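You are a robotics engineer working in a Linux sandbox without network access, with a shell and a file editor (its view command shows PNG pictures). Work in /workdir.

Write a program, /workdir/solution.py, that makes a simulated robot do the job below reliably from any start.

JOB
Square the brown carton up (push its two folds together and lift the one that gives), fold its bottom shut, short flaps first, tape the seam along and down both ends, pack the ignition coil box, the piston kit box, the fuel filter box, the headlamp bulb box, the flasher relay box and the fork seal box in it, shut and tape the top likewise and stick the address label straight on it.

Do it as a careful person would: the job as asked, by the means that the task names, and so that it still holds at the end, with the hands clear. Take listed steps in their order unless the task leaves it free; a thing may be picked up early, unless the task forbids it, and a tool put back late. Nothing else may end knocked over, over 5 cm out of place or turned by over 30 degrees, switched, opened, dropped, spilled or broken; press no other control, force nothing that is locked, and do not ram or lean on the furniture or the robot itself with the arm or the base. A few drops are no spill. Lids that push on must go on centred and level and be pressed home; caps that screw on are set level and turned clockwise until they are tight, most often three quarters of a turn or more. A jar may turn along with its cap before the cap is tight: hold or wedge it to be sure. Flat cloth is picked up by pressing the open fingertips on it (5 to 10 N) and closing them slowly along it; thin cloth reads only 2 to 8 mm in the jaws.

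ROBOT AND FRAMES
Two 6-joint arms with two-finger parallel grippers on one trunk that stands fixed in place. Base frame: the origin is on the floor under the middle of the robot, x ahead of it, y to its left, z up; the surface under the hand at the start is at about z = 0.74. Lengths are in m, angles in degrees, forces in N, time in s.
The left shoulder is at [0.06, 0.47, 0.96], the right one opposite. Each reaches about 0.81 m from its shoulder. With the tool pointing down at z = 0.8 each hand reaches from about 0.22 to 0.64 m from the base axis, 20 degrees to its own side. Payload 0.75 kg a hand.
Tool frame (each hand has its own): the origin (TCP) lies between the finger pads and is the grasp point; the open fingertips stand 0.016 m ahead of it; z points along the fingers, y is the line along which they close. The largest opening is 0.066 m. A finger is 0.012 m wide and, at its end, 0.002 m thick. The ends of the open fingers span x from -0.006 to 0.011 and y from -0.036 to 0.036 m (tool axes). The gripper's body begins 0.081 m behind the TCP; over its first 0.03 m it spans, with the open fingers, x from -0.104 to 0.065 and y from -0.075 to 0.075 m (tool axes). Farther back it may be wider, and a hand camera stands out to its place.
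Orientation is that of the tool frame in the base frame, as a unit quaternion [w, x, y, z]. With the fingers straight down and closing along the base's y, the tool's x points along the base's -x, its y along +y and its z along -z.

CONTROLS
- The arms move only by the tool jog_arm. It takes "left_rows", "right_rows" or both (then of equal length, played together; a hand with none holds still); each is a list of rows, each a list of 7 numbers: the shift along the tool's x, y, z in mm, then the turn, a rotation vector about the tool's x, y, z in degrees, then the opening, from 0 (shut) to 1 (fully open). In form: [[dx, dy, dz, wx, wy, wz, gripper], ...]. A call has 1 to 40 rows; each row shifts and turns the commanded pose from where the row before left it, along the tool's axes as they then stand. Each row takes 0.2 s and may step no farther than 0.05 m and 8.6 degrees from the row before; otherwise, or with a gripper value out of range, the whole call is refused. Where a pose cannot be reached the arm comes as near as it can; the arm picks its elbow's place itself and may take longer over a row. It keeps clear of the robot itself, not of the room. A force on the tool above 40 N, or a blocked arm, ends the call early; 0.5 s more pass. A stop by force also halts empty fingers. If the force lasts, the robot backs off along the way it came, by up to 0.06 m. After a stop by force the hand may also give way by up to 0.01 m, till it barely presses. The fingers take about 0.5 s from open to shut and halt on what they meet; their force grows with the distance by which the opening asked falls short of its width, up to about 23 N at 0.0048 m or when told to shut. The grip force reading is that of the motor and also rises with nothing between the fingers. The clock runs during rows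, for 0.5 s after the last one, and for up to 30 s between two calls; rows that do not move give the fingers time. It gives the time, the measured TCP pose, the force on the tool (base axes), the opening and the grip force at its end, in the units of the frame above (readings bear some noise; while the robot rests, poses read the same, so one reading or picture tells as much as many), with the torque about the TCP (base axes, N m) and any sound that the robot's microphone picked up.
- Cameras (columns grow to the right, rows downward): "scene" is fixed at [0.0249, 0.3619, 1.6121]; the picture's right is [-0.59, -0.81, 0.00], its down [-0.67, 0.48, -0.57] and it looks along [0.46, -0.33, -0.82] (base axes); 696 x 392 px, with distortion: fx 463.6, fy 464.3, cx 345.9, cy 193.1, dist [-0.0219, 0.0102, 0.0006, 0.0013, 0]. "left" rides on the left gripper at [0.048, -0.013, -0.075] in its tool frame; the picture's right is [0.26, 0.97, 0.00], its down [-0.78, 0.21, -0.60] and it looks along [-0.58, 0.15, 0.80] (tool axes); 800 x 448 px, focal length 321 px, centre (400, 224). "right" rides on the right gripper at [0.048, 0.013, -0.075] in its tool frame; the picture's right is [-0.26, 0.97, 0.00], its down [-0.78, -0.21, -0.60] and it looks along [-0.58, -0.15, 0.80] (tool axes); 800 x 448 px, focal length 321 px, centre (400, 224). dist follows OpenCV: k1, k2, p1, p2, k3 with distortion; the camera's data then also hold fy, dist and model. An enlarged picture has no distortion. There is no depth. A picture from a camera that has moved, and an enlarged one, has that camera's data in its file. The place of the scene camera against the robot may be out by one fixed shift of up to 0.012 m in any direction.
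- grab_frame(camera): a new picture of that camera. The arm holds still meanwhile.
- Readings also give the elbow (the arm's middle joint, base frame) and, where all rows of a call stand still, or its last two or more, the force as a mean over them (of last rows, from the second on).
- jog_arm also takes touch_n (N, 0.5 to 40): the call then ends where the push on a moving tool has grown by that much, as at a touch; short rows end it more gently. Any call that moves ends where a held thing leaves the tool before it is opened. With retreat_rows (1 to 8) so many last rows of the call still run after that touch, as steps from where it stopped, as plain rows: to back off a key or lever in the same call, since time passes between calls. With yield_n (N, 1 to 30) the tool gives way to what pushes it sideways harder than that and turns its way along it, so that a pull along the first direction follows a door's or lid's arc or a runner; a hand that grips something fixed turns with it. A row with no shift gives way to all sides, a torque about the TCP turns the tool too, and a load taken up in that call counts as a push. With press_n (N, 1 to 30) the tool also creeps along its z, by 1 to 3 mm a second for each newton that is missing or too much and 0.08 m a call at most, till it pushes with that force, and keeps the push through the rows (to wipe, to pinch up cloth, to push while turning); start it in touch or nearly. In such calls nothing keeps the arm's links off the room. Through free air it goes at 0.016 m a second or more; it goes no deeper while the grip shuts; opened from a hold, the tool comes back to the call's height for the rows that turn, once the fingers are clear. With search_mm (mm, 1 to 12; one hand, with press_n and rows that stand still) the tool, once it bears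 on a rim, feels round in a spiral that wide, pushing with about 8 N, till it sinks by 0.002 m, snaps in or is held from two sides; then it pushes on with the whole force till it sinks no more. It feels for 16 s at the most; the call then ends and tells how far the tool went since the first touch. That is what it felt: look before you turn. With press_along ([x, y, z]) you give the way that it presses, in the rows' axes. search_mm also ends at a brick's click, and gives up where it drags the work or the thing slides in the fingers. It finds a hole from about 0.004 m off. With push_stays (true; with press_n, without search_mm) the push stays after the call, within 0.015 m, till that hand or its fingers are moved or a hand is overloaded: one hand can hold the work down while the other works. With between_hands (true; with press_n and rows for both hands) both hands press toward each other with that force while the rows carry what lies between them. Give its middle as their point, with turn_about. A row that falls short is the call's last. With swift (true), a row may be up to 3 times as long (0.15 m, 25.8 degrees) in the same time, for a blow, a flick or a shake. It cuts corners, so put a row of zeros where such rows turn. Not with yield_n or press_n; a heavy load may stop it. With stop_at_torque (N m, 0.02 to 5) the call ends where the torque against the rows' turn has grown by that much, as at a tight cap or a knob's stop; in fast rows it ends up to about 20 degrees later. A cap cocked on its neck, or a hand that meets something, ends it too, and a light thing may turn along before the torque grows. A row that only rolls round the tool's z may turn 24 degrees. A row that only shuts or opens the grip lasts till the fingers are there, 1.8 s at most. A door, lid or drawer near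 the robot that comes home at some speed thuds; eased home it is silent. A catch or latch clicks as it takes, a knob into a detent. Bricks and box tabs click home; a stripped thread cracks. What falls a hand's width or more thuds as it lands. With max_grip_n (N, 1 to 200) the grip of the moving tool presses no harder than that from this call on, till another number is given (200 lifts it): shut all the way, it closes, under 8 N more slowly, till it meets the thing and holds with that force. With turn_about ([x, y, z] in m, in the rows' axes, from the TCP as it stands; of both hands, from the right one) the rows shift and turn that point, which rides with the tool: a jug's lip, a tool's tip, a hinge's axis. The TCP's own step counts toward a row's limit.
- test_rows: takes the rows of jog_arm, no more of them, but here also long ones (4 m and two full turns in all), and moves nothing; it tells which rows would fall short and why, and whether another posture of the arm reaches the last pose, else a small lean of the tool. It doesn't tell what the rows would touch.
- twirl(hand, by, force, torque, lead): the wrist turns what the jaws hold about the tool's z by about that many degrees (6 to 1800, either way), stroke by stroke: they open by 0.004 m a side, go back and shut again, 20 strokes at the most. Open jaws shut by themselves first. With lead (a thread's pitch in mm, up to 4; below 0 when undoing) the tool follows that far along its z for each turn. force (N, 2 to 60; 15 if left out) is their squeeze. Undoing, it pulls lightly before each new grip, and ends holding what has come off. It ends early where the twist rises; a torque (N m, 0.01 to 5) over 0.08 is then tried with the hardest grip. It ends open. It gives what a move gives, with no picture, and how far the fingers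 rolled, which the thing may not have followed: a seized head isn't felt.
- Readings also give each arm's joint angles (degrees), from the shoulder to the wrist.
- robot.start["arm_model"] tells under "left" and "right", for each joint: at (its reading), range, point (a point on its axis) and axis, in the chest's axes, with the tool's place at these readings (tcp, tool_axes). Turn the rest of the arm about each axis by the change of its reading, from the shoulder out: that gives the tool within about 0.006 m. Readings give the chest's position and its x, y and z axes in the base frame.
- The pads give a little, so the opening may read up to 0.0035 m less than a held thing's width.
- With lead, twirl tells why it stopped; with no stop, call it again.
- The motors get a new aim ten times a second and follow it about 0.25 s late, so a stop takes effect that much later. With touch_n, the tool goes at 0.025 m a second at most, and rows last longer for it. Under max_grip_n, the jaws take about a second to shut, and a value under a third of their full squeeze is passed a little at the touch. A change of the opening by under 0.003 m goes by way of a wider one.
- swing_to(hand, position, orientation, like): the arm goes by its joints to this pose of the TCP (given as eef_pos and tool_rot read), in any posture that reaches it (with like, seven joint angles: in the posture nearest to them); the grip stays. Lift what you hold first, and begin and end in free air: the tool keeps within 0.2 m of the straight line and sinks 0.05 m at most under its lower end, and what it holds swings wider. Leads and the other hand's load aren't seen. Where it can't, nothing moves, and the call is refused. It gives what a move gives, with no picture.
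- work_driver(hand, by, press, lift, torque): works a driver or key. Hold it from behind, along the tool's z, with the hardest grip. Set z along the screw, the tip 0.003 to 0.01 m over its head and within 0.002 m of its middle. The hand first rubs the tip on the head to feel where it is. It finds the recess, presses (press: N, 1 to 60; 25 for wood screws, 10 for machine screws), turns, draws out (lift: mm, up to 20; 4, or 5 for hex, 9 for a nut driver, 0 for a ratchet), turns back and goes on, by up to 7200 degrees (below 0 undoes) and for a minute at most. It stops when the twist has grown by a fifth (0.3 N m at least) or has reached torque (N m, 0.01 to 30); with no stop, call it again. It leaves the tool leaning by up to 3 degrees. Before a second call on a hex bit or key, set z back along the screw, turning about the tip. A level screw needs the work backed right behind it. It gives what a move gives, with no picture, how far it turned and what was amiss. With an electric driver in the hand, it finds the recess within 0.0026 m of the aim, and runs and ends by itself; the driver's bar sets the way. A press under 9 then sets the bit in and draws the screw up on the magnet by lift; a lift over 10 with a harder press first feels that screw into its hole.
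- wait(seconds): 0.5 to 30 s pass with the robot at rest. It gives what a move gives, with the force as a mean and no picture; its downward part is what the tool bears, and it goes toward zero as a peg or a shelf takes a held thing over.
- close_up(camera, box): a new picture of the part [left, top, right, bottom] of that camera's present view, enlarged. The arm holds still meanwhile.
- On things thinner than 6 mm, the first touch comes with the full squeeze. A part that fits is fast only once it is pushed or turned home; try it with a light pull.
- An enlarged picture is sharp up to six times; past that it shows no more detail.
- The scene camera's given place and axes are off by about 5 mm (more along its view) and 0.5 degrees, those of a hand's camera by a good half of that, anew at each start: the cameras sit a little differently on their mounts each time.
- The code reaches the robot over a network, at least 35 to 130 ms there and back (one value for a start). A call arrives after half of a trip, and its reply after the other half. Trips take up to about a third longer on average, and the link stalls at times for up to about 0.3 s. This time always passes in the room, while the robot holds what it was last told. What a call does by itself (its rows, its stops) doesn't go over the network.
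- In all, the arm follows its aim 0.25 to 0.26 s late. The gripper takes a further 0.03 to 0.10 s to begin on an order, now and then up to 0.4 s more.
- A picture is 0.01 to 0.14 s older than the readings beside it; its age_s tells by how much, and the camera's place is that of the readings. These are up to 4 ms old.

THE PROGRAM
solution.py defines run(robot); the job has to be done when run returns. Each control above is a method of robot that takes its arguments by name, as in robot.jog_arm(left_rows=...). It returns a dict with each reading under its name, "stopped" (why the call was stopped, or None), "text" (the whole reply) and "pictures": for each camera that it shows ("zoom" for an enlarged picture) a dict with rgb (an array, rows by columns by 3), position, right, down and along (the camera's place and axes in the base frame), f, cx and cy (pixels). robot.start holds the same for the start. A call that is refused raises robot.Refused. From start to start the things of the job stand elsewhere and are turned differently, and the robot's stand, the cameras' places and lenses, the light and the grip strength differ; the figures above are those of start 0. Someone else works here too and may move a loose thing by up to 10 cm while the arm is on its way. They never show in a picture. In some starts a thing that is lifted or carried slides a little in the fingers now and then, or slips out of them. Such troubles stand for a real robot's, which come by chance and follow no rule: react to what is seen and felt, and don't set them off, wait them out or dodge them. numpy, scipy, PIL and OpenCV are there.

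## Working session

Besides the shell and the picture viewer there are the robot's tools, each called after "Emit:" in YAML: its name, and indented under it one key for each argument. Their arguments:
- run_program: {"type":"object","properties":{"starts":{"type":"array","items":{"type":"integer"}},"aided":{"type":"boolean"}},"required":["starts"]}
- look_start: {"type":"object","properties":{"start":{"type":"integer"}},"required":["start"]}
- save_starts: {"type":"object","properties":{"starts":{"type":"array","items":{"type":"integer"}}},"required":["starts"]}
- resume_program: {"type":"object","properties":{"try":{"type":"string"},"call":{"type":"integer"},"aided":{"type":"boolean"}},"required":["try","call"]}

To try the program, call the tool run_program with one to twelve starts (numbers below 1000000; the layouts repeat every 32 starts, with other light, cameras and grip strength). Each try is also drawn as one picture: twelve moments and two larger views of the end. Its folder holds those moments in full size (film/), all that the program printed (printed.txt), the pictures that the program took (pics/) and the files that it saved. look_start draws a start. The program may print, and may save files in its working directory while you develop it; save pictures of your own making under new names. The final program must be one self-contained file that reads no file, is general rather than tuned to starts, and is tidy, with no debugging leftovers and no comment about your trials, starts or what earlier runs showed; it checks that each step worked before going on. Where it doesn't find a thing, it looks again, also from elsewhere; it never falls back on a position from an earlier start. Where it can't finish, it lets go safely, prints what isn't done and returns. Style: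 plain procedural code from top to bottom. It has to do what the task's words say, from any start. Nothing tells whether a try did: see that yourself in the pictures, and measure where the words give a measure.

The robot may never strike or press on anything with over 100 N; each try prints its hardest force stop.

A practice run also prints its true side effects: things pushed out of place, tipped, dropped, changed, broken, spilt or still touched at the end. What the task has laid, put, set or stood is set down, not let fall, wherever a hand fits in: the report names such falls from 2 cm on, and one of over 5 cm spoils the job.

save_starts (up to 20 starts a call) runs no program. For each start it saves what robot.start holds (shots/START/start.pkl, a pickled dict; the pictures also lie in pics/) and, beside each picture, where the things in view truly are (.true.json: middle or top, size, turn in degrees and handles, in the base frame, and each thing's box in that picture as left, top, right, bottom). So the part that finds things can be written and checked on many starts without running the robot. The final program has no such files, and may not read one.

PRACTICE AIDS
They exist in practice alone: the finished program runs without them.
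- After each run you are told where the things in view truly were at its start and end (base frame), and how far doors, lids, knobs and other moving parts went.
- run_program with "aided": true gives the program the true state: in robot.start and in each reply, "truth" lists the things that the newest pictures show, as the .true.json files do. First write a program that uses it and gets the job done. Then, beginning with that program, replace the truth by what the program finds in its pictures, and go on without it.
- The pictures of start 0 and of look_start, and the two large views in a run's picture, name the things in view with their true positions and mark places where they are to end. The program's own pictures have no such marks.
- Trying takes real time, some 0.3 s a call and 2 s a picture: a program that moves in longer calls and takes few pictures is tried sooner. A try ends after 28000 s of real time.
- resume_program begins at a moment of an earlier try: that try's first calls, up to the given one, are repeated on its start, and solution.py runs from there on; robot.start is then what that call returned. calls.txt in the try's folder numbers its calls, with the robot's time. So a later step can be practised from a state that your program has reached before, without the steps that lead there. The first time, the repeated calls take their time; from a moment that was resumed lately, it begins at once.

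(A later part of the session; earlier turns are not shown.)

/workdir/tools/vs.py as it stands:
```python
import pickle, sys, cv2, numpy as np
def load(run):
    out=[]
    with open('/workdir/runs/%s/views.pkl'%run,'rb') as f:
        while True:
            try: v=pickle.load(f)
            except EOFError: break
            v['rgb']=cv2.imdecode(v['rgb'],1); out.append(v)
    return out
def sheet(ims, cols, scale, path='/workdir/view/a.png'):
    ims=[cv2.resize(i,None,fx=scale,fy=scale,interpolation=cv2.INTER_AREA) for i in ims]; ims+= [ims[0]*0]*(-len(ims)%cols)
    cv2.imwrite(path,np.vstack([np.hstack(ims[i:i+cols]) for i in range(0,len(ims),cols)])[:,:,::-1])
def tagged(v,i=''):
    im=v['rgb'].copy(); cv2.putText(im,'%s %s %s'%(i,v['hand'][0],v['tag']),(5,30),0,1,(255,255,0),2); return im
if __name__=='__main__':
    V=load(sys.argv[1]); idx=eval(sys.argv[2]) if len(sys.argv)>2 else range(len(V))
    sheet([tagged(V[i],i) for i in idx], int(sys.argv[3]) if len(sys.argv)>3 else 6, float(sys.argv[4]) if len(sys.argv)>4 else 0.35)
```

```bash
cd /workdir && cat src/move.py src/kin.py
```

```text
MAX_OPENING = 0.066
TABLE = 0.74
STIFFNESS = np.array([64.0, 400, 340, 38, 60, 15])
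FULL_REACH, FINGERTIP = 0.6, np.array([0.0025, 0, 0.016])
CLUTTER_TOP, SIDE_WALL, BACK_CARD, CARD_TOP = 0.81, -0.55, 0.64, 1.05
TRUNK, BASE_FRONT, BASE_TOP = 0.04, 0.21, 0.83

class Trouble(Exception):
    pass

class Slipped(Trouble):
    pass

def begin(robot):
    S['robot'], S['sounds'], S['solids'], S['size'] = robot, '', [], dict(THINGS)
    S['offset'], S['table'], S['side wall'] = {h: np.zeros(6) for h in HANDS}, TABLE, SIDE_WALL
    S['grip'] = {h: 1.0 for h in HANDS}
    S.update({name: {} for name in ('aim', 'cmd', 'lag', 'q', 'push', 'mount', 'clear', 'gain', 'contact', 'weight', 'load', 'held')})
    take_reply(robot.start)
    for h in HANDS:
        aim_here(h)
        carry_nothing(h)
        (p, R), picture = pose(h), robot.start['pictures'][h]
        S['mount'][h] = R.T @ (picture['position'] - p), R.T @ tool(picture['along'], picture['right'])

def carry_nothing(hand):
    S['contact'][hand], S['weight'][hand], S['load'][hand], S['held'][hand] = FINGERTIP, (0.0, np.zeros(3)), np.zeros((0, 4)), None

def take_reply(reply):
    S['reply'] = reply
    S['sounds'] += ' '.join(re.findall(r'heard:(.*)', reply['text']))
    for h in HANDS:
        listed = read_joints(h, reply)
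        solved = ik(h, np.array(reply[h + '_eef_pos']), quat_mat(reply[h + '_tool_rot']), listed)
        S['q'][h] = listed if solved is None or np.abs(solved - listed).max() > 0.004 else solved
    return reply

def sag_and_friction(hand, q):
    p, R, points, axes = chain(hand, q)
    lever = lambda x: np.einsum('ij,ij->i', np.cross(x - points, -EZ), axes)
    g = 0.5 * (lever(points[2]) * [0, 1, 0, 0, 0, 0] + lever(points[3]) + lever(p))
    sag = g * [0, -1.8, -1.0, -4.5, -3.2, 0] - [0, 0, 0.15, 0, 0, 0]
    weight, middle = S['weight'][hand]
    return np.radians(sag) - weight * lever(p + R @ middle) / STIFFNESS, np.radians([0.15, 0.22 + abs(g[1]), 0.48, 0.27, 0.28, 0.2])

def aim_here(hand):
    S['aim'][hand] = S['q'][hand].copy()
    S['cmd'][hand] = S['q'][hand].copy()
    S['lag'][hand], S['push'][hand] = np.zeros(6), np.zeros(3)

def compliance(hand, q):
    p, R, points, axes = chain(hand, q + S['offset'][hand])
    return np.cross(axes, p + R @ S['contact'][hand] - points) / STIFFNESS[:, None]

def command(hand):
    q = S['aim'][hand]
    return np.clip(q + S['lag'][hand] + compliance(hand, q) @ S['push'][hand] + sag_and_friction(hand, q)[0], JOINT_LOW, JOINT_HIGH)

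def resync(hand):
    q = command(hand)
    p, R = fk(hand, q)
    angles = np.insert(np.degrees(q * JOINT_SIGN[hand]) + [0, 0, 90, 0, 0, 0], 2, 0.0)
    try:
        take_reply(S['robot'].swing_to(hand=hand, position=p.tolist(), orientation=Rot.from_matrix(R).as_quat()[[3, 0, 1, 2]].tolist(), like=angles.tolist()))
    except S['robot'].Refused:
        q = S['q'][hand].copy()
        note('resync refused', hand) #dev
    S['cmd'][hand] = q

def pose(hand):
    return fk(hand, S['q'][hand] + S['offset'][hand])

def aimed(hand):
    return fk(hand, S['aim'][hand] + S['offset'][hand])

def between(a, b, t):
    return a[0] + (b[0] - a[0]) * t, a[1] @ rotvec(logrot(a[1].T @ b[1]) * t)

def joint_path(hand, poses):
    q = S['aim'][hand] + S['offset'][hand]
    path = []
    for p, R in poses:
        q = ik(hand, p, R, q)
        if margin(q) < -0.5:
            note('UNREACHED', np.round(R.T, 2).tolist(), q if q is None else np.degrees(q).round()) #dev
            raise Trouble('the %s hand cannot reach %s' % (hand, np.round(p, 3)))
        path.append(q - S['offset'][hand])
    return path

def rows_between(hand, a, b, parts=1):
    a, b = fk(hand, a), fk(hand, b)
    poses = [between(a, b, i / parts) for i in range(parts + 1)]
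    return [[float(v) for v in (*R0.T @ (p1 - p0) * 1000, *np.degrees(logrot(R0.T @ R1)), S['grip'][hand])] for (p0, R0), (p1, R1) in zip(poses, poses[1:])]

def send(rows, **options):
    """Plays the rows; gives None, or the number of the row in which the robot stopped."""
    total = len(next(iter(rows.values())))
    size = int(np.ceil(total / np.ceil(total / 40)))
    for first in range(0, total, size):
        reply = take_reply(S['robot'].jog_arm(**{h + '_rows': r[first:first + size] for h, r in rows.items()}, **options))
        why = reply['stopped'] or ''.join(re.findall(r'.*out of reach.*', reply['text']))
        if why:
            note('stopped', why[:150]) #dev
            S['stop'] = why
            for h in rows:
                aim_here(h)
            for h in HANDS:
                resync(h)
            row = re.search(r'row (\d+)', why)
            return first + (int(row.group(1)) - 1 if row else 0)

def play(paths, grips=None, push=None, again=True, **options):
    commands, rows, step_of_row = {}, {h: [] for h in paths}, []
    grips = grips or {h: [S['grip'][h]] * len(path) for h, path in paths.items()}
    for h, path in paths.items():
        commands[h] = [S['cmd'][h]]
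        first, last = S['push'][h], (push or {}).get(h, np.zeros(3))
        for k, q in enumerate(path):
            friction = sag_and_friction(h, q)[1]
            S['push'][h] = first + (last - first) * min(1, (k + 1) / min(len(path), 6))
            S['lag'][h] = np.clip(S['lag'][h] + (q - S['aim'][h]) * 3, -friction, friction)
            S['aim'][h] = q
            commands[h].append(command(h))
        S['cmd'][h] = commands[h][-1]
    for k in range(len(next(iter(paths.values())))):
        steps = [(fk(h, c[k]), fk(h, c[k + 1])) for h, c in commands.items()]
        parts = 1 + int(max(max(np.linalg.norm(b[0] - a[0]) / 0.048, np.degrees(np.linalg.norm(logrot(a[1].T @ b[1]))) / 8.4) for a, b in steps))
        step_of_row += [k] * parts
        for h in paths:
            S['grip'][h] = grips[h][k]
            rows[h] += rows_between(h, commands[h][k], commands[h][k + 1], parts)
    row = send(rows, **options)
    for h, name in S['held'].items():
        if name and S['reply'][h + '_grip_width'] < S['size'][name][2] - 0.008:
            raise Slipped('the %s has slipped out of the fingers' % name)
    if row is None or 'as was asked' in S['stop']:
        return row is None
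    if 'left the' in S['stop']:
        raise Slipped('a thing has slipped out of the fingers')
    if not again:
        if 'out of reach' in S['stop'] and all(np.abs(S['q'][h] - path[-1]).max() < 0.1 for h, path in paths.items()):
            return True
        raise Trouble(S['stop'])
    k = step_of_row[min(row, len(step_of_row) - 1)]
    lead_in = {h: list(np.linspace(S['aim'][h], path[k], 6)[1:]) for h, path in paths.items()}
    rest = {h: lead_in[h] + [q for a, b in zip(path[k:], path[k + 1:]) for q in ((a + b) / 2, b)] for h, path in paths.items()}
    return play(rest, {h: [g[k]] * 5 + list(np.repeat(g[k + 1:], 2)) for h, g in grips.items()}, push, again=False, **options)

def ease(hand, goals):
    """How well the arm reaches all the goals: in metres short of its full stretch."""
    return FULL_REACH - max(np.linalg.norm(goal[0] - goal[1][:, 2] * WRIST_TO_TCP - SHOULDER[hand]) for goal in goals)

def within_reach(hand, goal):
    """The goal, leant toward the shoulder about the hand's point of contact as far as the arm needs it."""
    pivot = goal[0] + goal[1] @ S['contact'][hand]
    for lean in range(15):
        turn = turned(unit(np.cross(SHOULDER[hand] - pivot, goal[1][:, 2])), lean)
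        leant = (pivot + turn @ (goal[0] - pivot), turn @ goal[1], *goal[2:])
        if ease(hand, [leant]) > 0.011:
            break
    if lean: note('LEAN', hand, lean, goal[0]) #dev
    return leant

def waypoints_of(left, right):
    return {h: [within_reach(h, goal) for goal in (g if isinstance(g, list) else [g])] for h, g in zip(HANDS, (left, right)) if g is not None}

def move(left=None, right=None, speed=0.2, **options):
    goals = waypoints_of(left, right)
    poses, grips = {h: [] for h in goals}, {h: [] for h in goals}
    last = {h: aimed(h) for h in goals}
    grip = dict(S['grip'])
    for k in range(max(len(g) for g in goals.values())):
        step = {h: g[min(k, len(g) - 1)] for h, g in goals.items()}
        n = max(max(np.linalg.norm(w[0] - last[h][0]) / (0.2 * speed),
                    np.degrees(np.linalg.norm(logrot(last[h][1].T @ w[1]))) / min(7.5, 60 * speed)) for h, w in step.items())
        n = max(1, int(np.ceil(n - 1e-6)))
        for h, w in step.items():
            grip[h] = w[2] if len(w) > 2 else grip[h]
            poses[h] += [between(last[h], (np.array(w[0], float), w[1]), (i + 1) / n) for i in range(n)]
            grips[h] += [grip[h]] * n
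            last[h] = (np.array(w[0], float), w[1])
    return play({h: joint_path(h, poses[h]) for h in goals}, grips, **options)

def postures(hand, goal):
    q = ik(hand, *goal[:2], np.zeros(6))
    return [] if q is None else [(q + np.pi) % (2 * np.pi) - np.pi for q in (q, q * [1, 1, 1, 1, -1, 1] + [0, 0, 0, np.pi, 0, np.pi])]

def room(hand, q, waypoints):
    least = margin(q)
    for a, b in zip(waypoints, waypoints[1:]):
        for t in np.linspace(0.1, 1, 10):
            if least > -1:
                q = ik(hand, *between(a, b, t), q)
                least = min(least, margin(q))
    return least

def arm_spheres(hand):
    return spheres(hand, S['aim'][hand] + S['offset'][hand], S['grip'][hand] * MAX_OPENING)

def gaps(hand, q, other, opening):
    centres, radii = spheres(hand, q, opening * MAX_OPENING)
    found = [(centres[:, 2] - radii).min() - CLUTTER_TOP, (centres[:, 1] - radii).min() - S['side wall'], (centres[:, 0] - radii).min() - TRUNK,
             np.maximum(centres[:, 0] - radii - BASE_FRONT, centres[:, 2] - radii - BASE_TOP).min(),
             np.maximum(BACK_CARD - centres[:, 0] - radii, centres[:, 2] - radii - CARD_TOP).min(),
             (np.linalg.norm(centres[:, None] - other[0], axis=2) - radii[:, None] - other[1]).min() - 0.02,
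             2 * (FULL_REACH - np.linalg.norm(chain(hand, q)[2][3] - SHOULDER[hand]))]
    for middle, axes, half in S['solids']:
        beyond = np.abs((centres - middle) @ axes) - half
        found.append((np.linalg.norm(np.maximum(beyond, 0), axis=1) + np.minimum(beyond.max(axis=1), 0) - radii).min())
    return np.array(found)

def joint_steps(corners, step):
    way = np.append(0, np.cumsum(np.abs(np.diff(corners, axis=0)).max(axis=1) + 1e-9))
    at = np.linspace(0, way[-1], 2 + int(way[-1] / step))[1:]
    return list(np.column_stack([np.interp(at, way, joint) for joint in np.transpose(corners)]))

def route(hand, start, goal):
    """Joint-space corners of a way that keeps clear of the known things: two random trees, then shortcuts."""
    other, opening = arm_spheres(HANDS[hand == 'left']), S['grip'][hand]
    ends = [(q, gaps(hand, q, other, opening) - 0.003) for q in (start, goal)]
    reach = np.array([0.5, 0.5, 0.4, 0.15, 0.2, 0.08])

    def free(a, b):
        steps = joint_steps([a, b], 0.06)
        for q in steps[::-4] + steps:
            need = np.minimum.reduce([np.minimum(0.02, gap + 0.12 * np.linalg.norm((q - end) * reach)) for end, gap in ends])
            if (gaps(hand, q, other, opening) < need).any():
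                return False
        return True

    def grow(tree, target, most):
        way = min(tree, key=lambda way: np.linalg.norm((way[-1] - target) * reach))
        q = way[-1] + (target - way[-1]) * min(1, most / (np.linalg.norm((way[-1] - target) * reach) + 1e-9))
        if free(way[-1], q):
            tree.append(way + [q])
            return tree[-1]

    dice, trees, corners = np.random.default_rng(0), ([[start]], [[goal]]), [start, goal] if free(start, goal) else None
    for k in range(3000):
        if corners:
            break
        sample = start + (goal - start) * dice.random() + dice.normal([0, -0.3, 0, 0, 0, 0], [0.25, 0.4, 0.4, 0.5, 0.5, 0.6]) * min(2, 0.7 + k / 500)
        out = grow(trees[k % 2], np.clip(sample, JOINT_LOW + 0.05, JOINT_HIGH - 0.05), 0.08)
        back = out and grow(trees[1 - k % 2], out[-1], 9)
        corners = back and (out + back[-2::-1])[::1 - 2 * (k % 2)]
    if not corners:
        raise Trouble('no free way for the %s hand' % hand)
    for _ in range(25 * (len(corners) > 2)):
        if len(corners) > 2:
            i, j = sorted(dice.choice(len(corners) - 1, 2, replace=False))
            a, b = (corners[k] + (corners[k + 1] - corners[k]) * dice.random() for k in (i, j))
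            corners = corners[:i + 1] + [a, b] + corners[j + 1:] if free(a, b) else corners
    return corners

def swing(left=None, right=None, speed=1.0, spare=10):
    """Takes a hand round all obstacles to its first waypoint, in a posture that has some degrees to spare for the others."""
    for hand, waypoints in waypoints_of(left, right).items():
        start = S['aim'][hand] + S['offset'][hand]
        options = [q for q in postures(hand, waypoints[0]) if margin(q) > -0.5]
        if not options:
            raise Trouble('the %s hand cannot reach %s' % (hand, np.round(waypoints[0][0], 3)))
        end = max(options, key=lambda q: min(room(hand, q, waypoints), spare) * 5 - np.degrees(np.abs(q - start).max()) * 0.1)
        old = max(options, key=lambda q: min(room(hand, q, waypoints), 10) * 5 - np.degrees(np.abs(q - start).max()) * 0.1) #dev
        if old is not end: note('POSTURE', hand, waypoints[0][0], [round(room(hand, q, waypoints)) for q in (old, end)], np.degrees(end).round()) #dev
        opening = waypoints[0][2] if len(waypoints[0]) > 2 else S['grip'][hand]
        S['grip'][hand] = min(S['grip'][hand], opening)
        t0 = time.process_time() #dev
        path = [q - S['offset'][hand] for q in joint_steps(route(hand, start, end), 0.09 * speed)]
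        if time.process_time() - t0 > 1.5 or len(path) > 45: note('SLOW route', hand, len(path), round(time.process_time() - t0, 1)) #dev
        if not play({hand: path}, {hand: [S['grip'][hand]] * (len(path) - 1) + [opening]}):
            return False
    return True

def grip(left=None, right=None, rows=3, **options):
    goals = {h: g for h, g in zip(HANDS, (left, right)) if g is not None}
    return play({h: [S['aim'][h]] * rows for h in goals}, {h: [g] * rows for h, g in goals.items()}, **options)

def come_away(hand, height):
    """The hand, empty, goes up to the height as straight as it can."""
    carry_nothing(hand)
    grip(**{hand: max(S['grip'][hand], 0.6)})
    p, R = aimed(hand)
    way = [(np.append(p[:2], z), R) for z in np.arange(p[2], height, 0.02)]
    within = list(itertools.takewhile(lambda goal: margin(ik(hand, *goal, S['aim'][hand] + S['offset'][hand])) > 0, way))
    if within:
        move(**{hand: within}, speed=0.1)

def settle(*hands, tolerance=0.0015, tries=3):
    for _ in range(tries):
        off = [h for h in hands if tolerance < np.linalg.norm(pose(h)[0] - aimed(h)[0]) < 0.02]
        if not off:
            return
        rows = {}
        for h in off:
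            sag, friction = sag_and_friction(h, S['aim'][h])
            error = S['aim'][h] - S['q'][h]
            held = S['cmd'][h] - S['q'][h] - sag
            push = np.where(held * error > 0, np.maximum(np.abs(held), 0.7 * friction), 0.85 * friction) * np.sign(error)
            cmd = np.where(np.abs(error) > 0.001, S['aim'][h] + sag + push, S['cmd'][h])
            rows[h] = rows_between(h, S['cmd'][h], cmd)
            S['cmd'][h], S['lag'][h] = cmd, np.clip(cmd - S['aim'][h] - sag, -friction, friction)
        if send(rows) is not None:
            return

def heard(sound):
    """Whether the sound came since the last time of asking."""
    sounds, S['sounds'] = S['sounds'], ''
    return sound in sounds
import time, pickle #dev
import itertools
import re
import numpy as np
import cv2
from scipy.sparse import coo_matrix
from scipy.sparse.csgraph import connected_components
from scipy.spatial.transform import Rotation as Rot

HANDS = ('left', 'right')
SHOULDER = {'left': np.array([0.06, 0.47, 0.96]), 'right': np.array([0.06, -0.47, 0.96])}
JOINT_SIGN = {'left': np.array([-1, 1, 1, -1, 1, -1]), 'right': np.ones(6)}
JOINT_LOW = np.radians([-175, -104, -88, -175, -105, -175])
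JOINT_HIGH = np.radians([175, 70, 88, 175, 126, 175])
UPPER_ARM = np.array([0.05955, 0.0, 0.3])
FOREARM, WRIST_TO_TCP = 0.3, 0.1998
TOOL_AT_ZERO = np.array([[0.0, 0, 1], [0, 1, 0], [-1, 0, 0]])
EX, EY, EZ = np.eye(3)
S = {}

def unit(v):
    v = np.asarray(v, float)
    return v / np.linalg.norm(v)

def rx(a):
    c, s = np.cos(a), np.sin(a)
    return np.array([[1, 0, 0], [0, c, -s], [0, s, c]])

def ry(a):
    c, s = np.cos(a), np.sin(a)
    return np.array([[c, 0, s], [0, 1, 0], [-s, 0, c]])

def rz(a):
    c, s = np.cos(a), np.sin(a)
    return np.array([[c, -s, 0], [s, c, 0], [0, 0, 1]])

def rotvec(v):
    return cv2.Rodrigues(np.asarray(v, float))[0]

def sind(a):
    return np.sin(np.radians(a))

def cosd(a):
    return np.cos(np.radians(a))

def turned(axis, degrees):
    return rotvec(np.asarray(axis, float) * np.radians(degrees))

def logrot(R):
    return Rot.from_matrix(R).as_rotvec()

def tool(z, x):
    z = unit(z)
    x = unit(np.asarray(x, float) - z * (np.asarray(x, float) @ z))
    return np.column_stack([x, np.cross(z, x), z])

def chain(hand, q):
    R1 = rz(q[0]); R2 = R1 @ ry(q[1]); R3 = R2 @ ry(q[2]); R4 = R3 @ rx(q[3]); R5 = R4 @ ry(q[4]); R6 = R5 @ rx(q[5])
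    shoulder = SHOULDER[hand]
    elbow = shoulder + R2 @ UPPER_ARM
    wrist = elbow + R3[:, 0] * FOREARM
    points = np.array([shoulder, shoulder, elbow, wrist, wrist, wrist])
    axes = np.array([EZ, R1[:, 1], R1[:, 1], R3[:, 0], R4[:, 1], R5[:, 0]])
    return wrist + R5[:, 0] * WRIST_TO_TCP, R6 @ TOOL_AT_ZERO, points, axes

def fk(hand, q):
    return chain(hand, q)[:2]

def ik(hand, p, R, near):
    w = p - R[:, 2] * WRIST_TO_TCP - SHOULDER[hand]
    upper = np.linalg.norm(UPPER_ARM)
    r, d = np.hypot(w[0], w[1]), np.linalg.norm(w)
    if d > upper + FOREARM - 0.002:
        return None
    q1 = np.arctan2(w[1], w[0])
    rise = np.arctan2(w[2], r) + np.arccos((upper ** 2 + d * d - FOREARM ** 2) / (2 * upper * d))
    q2 = np.arctan2(UPPER_ARM[2], UPPER_ARM[0]) - rise
    q3 = -np.arctan2(w[2] - upper * np.sin(rise), r - upper * np.cos(rise)) - q2
    M = (rz(q1) @ ry(q2 + q3)).T @ R @ TOOL_AT_ZERO.T
    options = []
    for s in (1, -1):
        q = np.array([q1, q2, q3, np.arctan2(s * M[1, 0], -s * M[2, 0]), s * np.arccos(np.clip(M[0, 0], -1, 1)), np.arctan2(s * M[0, 1], s * M[0, 2])])
        options.append(near + (q - near + np.pi) % (2 * np.pi) - np.pi)
    return min(options, key=lambda q: np.abs(q - near).sum())

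def margin(q):
    return -9.0 if q is None else np.degrees(min((q - JOINT_LOW).min(), (JOINT_HIGH - q).min()))

def quat_mat(q):
    return Rot.from_quat([q[1], q[2], q[3], q[0]]).as_matrix()

def read_joints(hand, reply):
    a = np.array(reply[hand + '_joint angles'], float)[[0, 1, 3, 4, 5, 6]]
    return np.radians(a - [0, 0, 90, 0, 0, 0]) * JOINT_SIGN[hand]
```

```bash
cd /workdir && cat src/find.py; cat tools/lib.py; ls runs | tail -20
```

```text
FLAT = block([-0.1865, -0.1255, 0], [0.1865, 0.1255, 0.009])
TRAY = block([-0.15, -0.115, 0], [0.15, 0.115, 0.012])
GUN = np.vstack([block([-0.0645, -0.0105, -0.014], [0.0645, 0.0105, 0.014]), disc([0.124, 0.025, 0.0265], 0.037)])
OTHER_VIEWS = np.array([(-0.02, 0, 0), (-0.09, 0.06, 0.02), (0.03, -0.06, 0.05), (-0.1, -0.05, 0.08), (0.04, 0.08, 0.1)])

def nearest_turn(angle, to, period=180):
    return to + (angle - to + period / 2) % period - period / 2

def slot_shade(views, place):
    """How dark the flat carton's top is along the slots between its flaps, if it lies so."""
    grid = placed(np.stack(np.broadcast_arrays(np.linspace(-0.043, -0.027, 17)[:, None], np.outer([-1, 1], np.linspace(0.06, 0.12, 20)).ravel(), 0.009), axis=-1), place)
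    shades = []
    for v in views:
        shown = sampled(v, v['free'], grid).min(axis=0) > 0
        across = sampled(v, v['hsv'][2], grid)[:, shown]
        shades += list(1 - across.min(axis=0) / across.max(axis=0))
    return np.mean(shades)

def take_stock(views):
    """First places of all things, from the pictures that calibrated the arms."""
    where = S['where'] = {}
    for name, side, within in (('flat carton', 0, 0.2), ('tray', 0.3, 0.2), ('tape gun', -0.3, 0.22), ('label', -0.42, 0.22)):
        where[name] = find_top(views, name, np.array([0.43, side]), within)[1]
    for name in BOXES:
        where[name] = find_top(views, name, where['tray'], 0.17)[1]
    for name in ('label', 'tape gun'):
        where[name][2] = nearest_turn(where[name][2], 0)
    where['flat carton'] = max((where['flat carton'] - [0, 0, turn] for turn in (0, 180)), key=lambda place: slot_shade(views, place))
    S['tray home'], S['side wall'] = where['tray'][1], min(SIDE_WALL, where['label'][1] - 0.06)
    note('stock', *['%s %s' % (n[:3], judge(n)) for n in where]) #dev

def locate(name, hand, faces=None, count=1, turns=(0,)):
    """Finds a thing again from above, looking from elsewhere if it does not show; gives the point under its middle and its axes."""
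    views, last, (kind, length, _, height) = [], S['where'][name], S['size'][name]
    target = np.append(last[:2], S['table'] + height)
    S['tag'] = name #dev
    for shift in OTHER_VIEWS:
        views.append(prepare(look_at(hand, target, target + shift + EZ * (0.2 + 0.35 * length))))
        if MOCK(): return np.append(last[:2], S['table']), turned(EZ, last[2]) #dev
        if len(views) < count:
            continue
        match, place = find_top(views[-count:], name, last, 0.13 + 0.025 * (len(views) - count))
        place[2], found = nearest_turn(place[2], last[2]), match > 1.4
        if faces is not None:
            fits = [fit(views[-count:], kind, lambda x: placed(faces, x), place + [0, 0, turn], [0.003, 0.003, 1], np.array([0.004, 0.004, 2])) for turn in turns]
            covered = [cover([(v, evidence(v, kind)) for v in views[-count:]], placed(faces, x)) for x, _ in fits]
            place, agrees = fits[np.argmax(covered)]
            found = match > 0.8 and agrees > (0.65 if found else 0.8) and (len(turns) == 1 or np.ptp(covered) > 500)
        note('locate', name, round(match, 2), faces is not None and round(agrees, 2), judge(name, place)) #dev
        if found:
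            S['where'][name] = place
            return np.append(place[:2], S['table']), turned(EZ, place[2])
    raise Trouble('the %s is not found' % name)

def tray_edge():
    (_, y, yaw), (_, length, width, _) = S['where']['tray'], THINGS['tray']
    return y - (length * abs(sind(yaw)) + width * abs(cosd(yaw))) / 2

def see_tray():
    return locate('tray', 'left', TRAY, 2)

def see_flat():
    return locate('flat carton', 'left', FLAT, 2)

def see_gun():
    return locate('tape gun', 'right', GUN + EZ * GUN_MIDDLE, turns=(0, 180))

def see_label():
    _, length, width, height = S['size']['label']
    middle, axes = locate('label', 'right', block([-length / 2, -width / 2, height], [length / 2, width / 2, height])[:1], 2)
    return middle + EZ * height, axes[:, 0]

def has_moved(name, hand, foot, axes, slack, lift=0.0):
    """Whether the hand, which is near the thing, plainly sees it elsewhere than expected."""
    S['tag'] = 'check' #dev
    if MOCK(): return False #dev
    match, place = find_top([prepare(take_picture(hand))], name, foot, 0.06, lift)
    note('check', name, lift, round(match, 2), ((place[:2] - foot[:2]) @ axes[:2, :2] * 1e3).round(), judge(name, place)) #dev
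    return match > 1.3 and (np.abs((place[:2] - foot[:2]) @ axes[:2, :2]) > np.array([0.014, 0.006]) + slack).any()

def is_in_carton(name):
    """Whether the box's colour shows on the carton's floor, from above or from a little aside."""
    rim, B = S['carton']
    floor, mouth = (block([-HL, -HW, 0], [HL, HW, z])[:1] @ B.T + rim for z in (-0.07, FLAP))
    S['tag'] = 'inside' #dev
    for shift in OTHER_VIEWS[:3]:
        view = prepare(look_at('left', rim - EZ * 0.05, rim + EZ * 0.24 + shift / 2))
        within = drawn(view, floor) & drawn(view, mouth)
        shown = cv2.erode((evidence(view, THINGS[name][0]) > 0).astype(np.uint8), np.ones((5, 5))) & within
        note('inside', name, round(shown.sum() / within.sum(), 3), within.sum()) #dev
        if MOCK(): return True #dev
        if shown.sum() > 0.006 * within.sum():
            return True
    return False

def find_fallen_box(name):
    """Looks round the left hand for a box that may lie on any of its faces; gives whether it is there."""
    (kind, length, width, top), spot = THINGS[name], np.append(pose('left')[0][:2], S['table'])
    S['tag'] = 'fallen' #dev
    views, found = [prepare(look_at('left', spot, spot + shift + EZ * 0.32)) for shift in OTHER_VIEWS[:3]], []
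    for a, b, height in ((length, width, top - TRAY_FLOOR), (length, top - TRAY_FLOOR, width), (width, top - TRAY_FLOOR, length)):
        S['size'][name] = kind, max(a, b), min(a, b), height + TRAY_FLOOR
        found.append((*find_top(views, name, spot, 0.22), S['size'][name]))
    match, S['where'][name], S['size'][name] = max(found, key=lambda candidate: candidate[0])
    note('fallen', name, [(round(f[0], 2), f[1].round(3)) for f in found], truth().get(name)) #dev
    return match > 1.5

def carton_views(middle, hands, attempt):
    eyes = [(-0.12, 0.2, 0.32), (-0.12, -0.24, 0.32)] if hands == HANDS else [(-0.16, -0.2, 0.3), (0.1, -0.24, 0.3)]
    S['tag'] = 'carton' #dev
    return [prepare(look_at(hand, middle, middle + eye + OTHER_VIEWS[attempt] * attempt / 2)) for hand, eye in zip(hands, eyes)]

def lying_tube(x):
    faces = tube(x[3], np.zeros(4), 2 * HH + FLAP) + turned(EZ, -x[3]) @ EY * (HW + BOARD) + EZ * HH
    return placed(faces @ turned(EX, 90).T, x)

def see_tube(middle, K):
    """The carton on its front wall: that wall's middle, its axes, and by how much the carton is off square (90 is flat)."""
    yaw = np.degrees(logrot(K)[2])
    for attempt in range(3):
        views = carton_views(middle + EZ * 0.05, HANDS, attempt)
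        if MOCK(): S['tubes'] = S.get('tubes', 0) + 1; return middle, K, 2 if S['tubes'] > 1 else 20 #dev
        x, agrees = max((fit(views, 'card', lying_tube, np.array([*middle[:2], yaw, shear]), [0.008, 0.008, 3, 6]) for shear in (5, 45, 85)), key=lambda found: found[1])
        note('tube', round(agrees, 2), x, judge_tube(x)) #dev
        if agrees > 0.75:
            return np.append(x[:2], S['table']), turned(EZ, x[2]), x[3]
    raise Trouble('the carton is not found')

def fit_carton(views, x, height):
    """Only the outline counts: what shows through the mouth is left out."""
    def shape(x):
        faces = tube(x[3], x[4:], height)
        return placed(np.vstack([faces, [faces[::2, 0]]]) + EZ * height, x)

    mouth = placed(block([0.015 - HL, 0.015 - HW, 0], [HL - 0.015, HW - 0.015, height])[:1], x)
    views = [dict(view, free=view['free'] & 1 - drawn(view, mouth)) for view in views]
    maps = [(view, evidence(view, 'card')) for view in views]
    for k in range(4, 8):
        upright = x * (np.arange(8) != k)
        if x[k] > 45 and cover(maps, shape(upright)) > cover(maps, shape(x)) + 500:
            x = upright
    return fit(views, 'card', shape, x, [0.008, 0.008, 3, 3, 6, 6, 6, 6], np.array([0.05, 0.05, 20, 8, 15, 15, 15, 15]))

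def see_carton(hands=HANDS):
    """Measures the standing carton anew, beginning with where it should be; gives its flaps' angles."""
    rim, B = S['carton']
    height = rim[2] - S['table']
    x = np.array([*rim[:2], np.degrees(logrot(B)[2]), S['shear'], *S['flaps']])
    for attempt in range(3):
        views = carton_views(rim - EZ * 0.03, hands, attempt)
        if MOCK(): return S['flaps'] #dev
        x, agrees = fit_carton(views, x, height)
        note('carton', round(agrees, 2), x.round(3), judge_carton(x)) #dev
        if agrees > 0.75:
            S['carton'], S['shear'] = (np.append(x[:2], rim[2]), turned(EZ, x[2])), x[3]
            keep_clear_of_carton(*S['flaps'])
            return x[4:]
    raise Trouble('the carton is not found')
import sys, os
os.chdir('/workdir')
src = ''.join(open('src/%s.py' % n).read() for n in ('kin', 'geom', 'move', 'dev', 'carton', 'calib', 'see', 'find') if os.path.exists('src/%s.py' % n))
exec(compile(src, 'all', 'exec'))
sys.path.insert(0,'/workdir/tools')
from vs import *
RUNS=['075_start%d'%k for k in (0,1,2,3,4,5,8,16)]+['074_start17']
def use(run, ck='calibrated'):
    S.clear(); S.update(pickle.load(open('runs/%s/ck_%s.pkl'%(run,ck),'rb'))); V=load(run); S.setdefault('table',0.74)
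    if 'gain' not in S: S['gain']={h:colour_gain([v for v in V if v['hand']==h and v['tag']=='survey']) for h in HANDS}
    for v in V: v.setdefault('other',(np.zeros((0,3)),np.zeros(0))); prepare(v)
    return V
def overlay(v, faces, kind=None):
    im=v['rgb'].copy()
    if kind: e=evidence(v,kind); im=(im*0.6+np.where(e[...,None]>0,[100,0,100],np.where(e[...,None]<0,[0,0,0],[0,60,100]))).astype(np.uint8)
    for c in np.round(project(v,faces)[0]*16).astype(np.int32): cv2.polylines(im,[c],True,(255,255,0),1,cv2.LINE_AA,4)
    return im
def T_of(V):
    T={}
    for v in V: T.update({t['name']:t for t in v['truth']})
    return T
089_start28
089_start29
089_start30
089_start31
089_start43
089_start44
089_start46
089_start47
092_start17
092_start26
092_start31
092_start44
093_start16
093_start17
093_start2
093_start26
093_start31
093_start44
093_start47
093_start63
```

```bash
cd /workdir && sed -n 1,90p runs/093_start44/log.txt | cut -c1-260; ls runs/093_start44 runs/093_start44/film
```

```text
151 calibrated [17, 139, 195, 161, 106, 150, 205, 211, 187, 114, 149, 142, 12, 224, 217, 240, 123, 222, 232, 246, 235, 160, 189, 171] [[0.0, 0.3, -0.3, -1.8, -1.8, 1.6], [0.0, 0.4, -0.4, -2.0, 1.3, -4.6]] [0.2 0.3 0.3 0.9 0.6 0.8]
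151 stock fla (1,-5,0.0) tra (5,-5,0.0) tap (-5,-5,0.0) lab (-2,-5,0.0) pis (6,-4,-2.0) fue (6,-4,-1.0) fla (4,-5,-2.0) hea (4,-4,-1.0) ign (6,-6,-2.0) for (5,-4,-2.0)
151 CHECKPOINT find_the_things call 77
182 locate flat carton 1.05 0.99 (-0,-10,-1.0)
182 room 0.203 0.127 [  0.486  -0.075 -91.   ]
193 slid l e[2 3 -1] F[3 -3 -8] w0 r e[-1 0 1] F[4 2 -11] w0 ([0.487, 0.011, 0.742], -91.0, 0) rw2
198 LEAN left 1 [ 0.433 -0.063  0.972]
206 locate flat carton 1.08 0.97 (1,-10,-0.5)
206 room 0.129 0.127 [  0.486  -0.074 -91.   ]
221 felt down left -1.4
225 READS right [-11.9, -10.9, 26.1] stretch 0.344
226 felt down right 0.1
234 pinned [  21.4 -132.7    5.5] [  23.3 -119.9    5. ] [  24.6 -118.3    3.3] l e[2 -5 8] F[0 1 -4] w0 ([0.491, 0.01, 0.742], -91.0, 0) rw2
243 lifted l e[0 -6 13] F[1 0 -8] w0 r e[0 -3 -3] F[0 1 0] w66 ([0.493, 0.015, 0.742], -91.0, 0) rw11
258 sheared l e[6 -2 13] F[1 -2 -8] w0 r e[3 0 2] F[-1 -1 0] w66 ([0.496, 0.03, 0.743], -90.0, 0) rw131 bb-1
275 tube 0.91 [  0.5     0.022 -90.96    3.64 ] off (4,-7,-1.0) shear 5
286 pinch l e[0 0 7] F[1 -1 -3] w66 r e[2 0 0] F[-1 -1 -1] w3 ([0.496, 0.03, 0.742], -90.0, 0) rb1 rw85
294 down l e[1 0 8] F[2 -1 -4] w66 r e[-1 1 2] F[-1 -2 -1] w3 ([0.434, 0.017, 0.866], 148.0, 90) rb1 rw84
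306 carton 0.91 [  0.392  -0.05  145.5     4.57   -0.72   -3.      2.22   -3.   ] off (4,-6,-2.5) shear 5 rb1
306 CHECKPOINT square_the_carton_up call 154
327 holding l e[0 0 0] F[0 -1 -2] w0 r e[-1 -2 -3] F[-2 -2 5] w3 ([0.429, 0.014, 0.866], 150.0, 90) rb1 rw84
328 fold 0 l e[0 2 -1] F[1 0 0] w0 r e[-1 -2 -3] F[-4 -1 5] w3 ([0.429, 0.014, 0.867], 150.0, 90) rb7 rw84
330 fold 25 l e[-7 -2 1] F[4 -2 -3] w0 r e[2 -6 -3] F[-5 0 5] w3 ([0.434, 0.006, 0.867], 152.0, 90) rb14 rw81
331 fold 50 l e[-15 -6 9] F[7 -5 -9] w0 r e[13 -19 -3] F[-7 2 6] w3 ([0.447, -0.011, 0.866], 153.0, 90) rb14 rw78
331 READS left [-14.9, 14.6, 12.3] stretch 0.548
332 fold 75 l e[-29 -10 10] F[8 -6 -12] w0 r e[25 -33 -3] F[-8 4 6] w4 ([0.465, -0.035, 0.866], 155.0, 90) rb15 rw71 bb-2
333 fold 100 l e[-38 -13 5] F[7 -2 -7] w0 r e[33 -45 -3] F[-9 5 7] w5 ([0.479, -0.059, 0.867], 158.0, 91) rb12 rw62 bb-3
335 fold 125 l e[-44 -19 22] F[9 -7 -21] w0 r e[35 -48 -3] F[-9 7 7] w5 ([0.484, -0.07, 0.867], 160.0, 91) rb11 lb1 rw57 bb-4
338 folded l e[-44 -19 22] F[8 -4 -19] w0 r e[35 -47 -3] F[-9 7 7] w5 ([0.484, -0.071, 0.867], 160.0, 91) rb10 lb1 rw57 bb-4
342 released l e[-4 0 1] F[1 -1 -2] w0 r e[1 -2 0] F[-1 -1 1] w46 ([0.46, -0.048, 0.867], 166.0, 90) rb2 lb1 fb-1 rw59 bb-1
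350 carton 0.86 [  0.398  -0.102 163.89   16.57   70.     -3.     -9.78    3.78 ] off (-8,2,-1.1) shear 27 bb-1 rb2 fb-1 lb1
361 holding l e[-2 1 -1] F[0 1 0] w66 r e[2 -3 -3] F[-4 -2 3] w0 ([0.431, -0.036, 0.866], 170.0, 90) lb2 rb2 rw73 fb-1 rt-1
362 fold 0 l e[-1 0 0] F[1 1 2] w66 r e[-3 -1 -1] F[-5 -2 1] w0 ([0.416, -0.044, 0.869], 176.0, 90) lb9 rb2 rw72 fb-1 rt-1
363 fold 25 l e[5 2 0] F[0 2 1] w66 r e[-12 8 -2] F[-5 -4 3] w0 ([0.38, -0.069, 0.866], -160.0, 90) lb5 fb-1 rb2 rw52
364 fold 50 l e[6 2 0] F[0 2 1] w66 r e[-5 4 6] F[-2 0 -7] w0 ([0.38, -0.069, 0.866], -160.0, 90) lb5 fb-1 rb2 rw49 bb-1
365 fold 75 l e[4 1 0] F[-1 3 1] w66 r e[-3 -1 -6] F[-3 -2 1] w0 ([0.367, -0.066, 0.866], -155.0, 90) lb4 fb-1 rb2 rw48
366 fold 100 l e[2 0 0] F[0 0 0] w66 r e[3 -6 -3] F[-2 -1 -1] w0 ([0.363, -0.065, 0.867], -154.0, 90) lb2 fb-1 rb2 rw48
367 fold 125 l e[2 0 0] F[0 0 0] w66 r e[11 -8 17] F[2 2 -21] w0 ([0.367, -0.065, 0.869], -156.0, 91) lb1 fb-1 rw50 rb2
371 folded l e[2 0 0] F[-1 1 0] w66 r e[11 -8 17] F[1 1 -20] w0 ([0.368, -0.065, 0.87], -156.0, 92) lb3 fb-1 rw50 rb2 ft-1
374 released l e[-1 0 -1] F[1 -2 -1] w66 r e[0 -3 -1] F[-1 0 0] w0 ([0.362, -0.067, 0.866], -156.0, 90) lb1 fb-1 rb2 rw61 rt-1
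382 carton 0.89 [  0.356  -0.148 202.35   26.32    4.86   -2.94   70.     -1.5  ] off (-1,-5,-1.7) shear 28 bb-1 fb-1 rb2 lb1
382 LEAN left 14 [ 0.288 -0.173  0.936]
395 shorts down l e[0 2 -1] F[0 0 -1] w0 r e[-3 0 -4] F[-2 -3 1] w66 ([0.361, -0.07, 0.866], -157.0, 90) bb-2 fb-1 rb2 lb1 rw63
396 left 0 l e[1 1 2] F[-2 4 -8] w0 r e[-3 0 -4] F[-2 -3 2] w66 ([0.361, -0.07, 0.866], -157.0, 90) bb-2 fb-1 rb2 lb1 rw63
396 left 15 l e[1 1 2] F[-3 6 -10] w0 r e[-3 0 -4] F[-2 -3 2] w66 ([0.362, -0.071, 0.866], -157.0, 90) fb11 rb2 rw63 lb-2
398 left 30 l e[1 1 4] F[-2 5 -10] w0 r e[-2 -1 -5] F[-2 -3 1] w66 ([0.364, -0.075, 0.866], -157.0, 90) bb1 rb2 fb23 rw63 lb-7
399 left 45 l e[5 1 14] F[-3 4 -11] w0 r e[2 -6 -5] F[-3 -1 -1] w66 ([0.369, -0.083, 0.866], -154.0, 90) bb1 fb25 rb2 rw59 lb-10
400 left 62 l e[7 3 31] F[-1 1 -17] w0 r e[5 -9 -5] F[-3 0 -1] w66 ([0.374, -0.089, 0.866], -152.0, 90) bb1 fb28 rb1 rw56 lb-13
404 left 35 l e[0 3 1] F[2 -5 -5] w0 r e[0 -1 -4] F[-2 -3 1] w66 ([0.341, -0.084, 0.866], -152.0, 90) fb16 bb4 lb-3 rw68
405 left 55 l e[1 3 6] F[2 -6 -8] w0 r e[0 -2 -4] F[-2 -2 0] w66 ([0.344, -0.089, 0.866], -152.0, 90) fb28 bb7 lb-8 rw68
406 left 75 l e[3 1 18] F[3 -9 -18] w0 r e[1 -3 -5] F[-3 -2 1] w66 ([0.345, -0.091, 0.866], -152.0, 90) fb41 bb8 lb-13 rw68
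407 left 90 l e[4 -1 25] F[4 -10 -26] w0 r e[1 -3 -5] F[-2 -2 1] w66 ([0.345, -0.091, 0.866], -152.0, 90) fb54 bb8 lb-22 rw68
409 out l e[4 -1 21] F[3 -8 -22] w0 r e[-1 -2 -3] F[-2 -2 5] w26 ([0.344, -0.089, 0.866], -152.0, 90) fb60 lb-27 rw68
414 right 0 l e[5 -1 19] F[2 -6 -21] w0 r e[-4 1 5] F[1 2 -8] w0 ([0.343, -0.088, 0.866], -152.0, 90) fb62 lb-30 rw68
415 right 15 l e[5 -1 17] F[2 -5 -20] w0 r e[-5 3 4] F[1 1 -9] w0 ([0.343, -0.088, 0.866], -152.0, 90) fb64 bb15 rb-3 lb-31 rw69
416 right 30 l e[5 -1 17] F[2 -5 -20] w0 r e[-9 8 -1] F[1 -1 -8] w0 ([0.343, -0.087, 0.866], -152.0, 90) fb65 bb36 rb-11 lb-32 rw69
417 right 45 l e[4 -1 14] F[1 -4 -19] w0 r e[-7 5 0] F[0 0 -6] w0 ([0.342, -0.086, 0.866], -152.0, 90) fb70 bb48 rb-16 lb-37 rw69
418 right 62 l e[4 -1 14] F[1 -4 -18] w0 r e[-5 1 2] F[1 2 -6] w0 ([0.342, -0.086, 0.866], -152.0, 90) fb71 bb60 rb-25 lb-38 rw70
420 right 74 l e[4 -1 14] F[1 -4 -19] w0 r e[-3 0 4] F[0 0 -6] w0 ([0.342, -0.086, 0.866], -152.0, 90) fb71 bb68 lb-37 rb-33 rw70
421 right 84 l e[5 -1 10] F[0 -2 -16] w0 r e[-2 1 12] F[0 0 -13] w0 ([0.341, -0.085, 0.866], -152.0, 90) fb76 bb70 rb-36 lb-46 rw70
421 LEAN left 14 [ 0.288 -0.173  0.956]
421 LEAN left 14 [ 0.288 -0.173  0.942]
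421 UNREACHED [[-0.71, 0.03, -0.71], [0.21, 0.96, -0.16], [0.68, -0.26, -0.69]] None
421 TROUBLE the left hand cannot reach [ 0.289 -0.167  0.955] [('fold_shut', 1384), ('fold_long_flaps', 1374), ('move', 288), ('joint_path', 192)]
runs/093_start44:
calls.txt
ck_find_the_things.pkl
ck_square_the_carton_up.pkl
film
film.png
log.txt
pics
printed.txt
solution.py
views.pkl

runs/093_start44/film:
00_0s.png
01_26s.png
02_54s.png
03_79s.png
04_98s.png
05_120s.png
06_178s.png
07_214s.png
08_252s.png
09_299s.png
10_378s.png
11_440s.png
```

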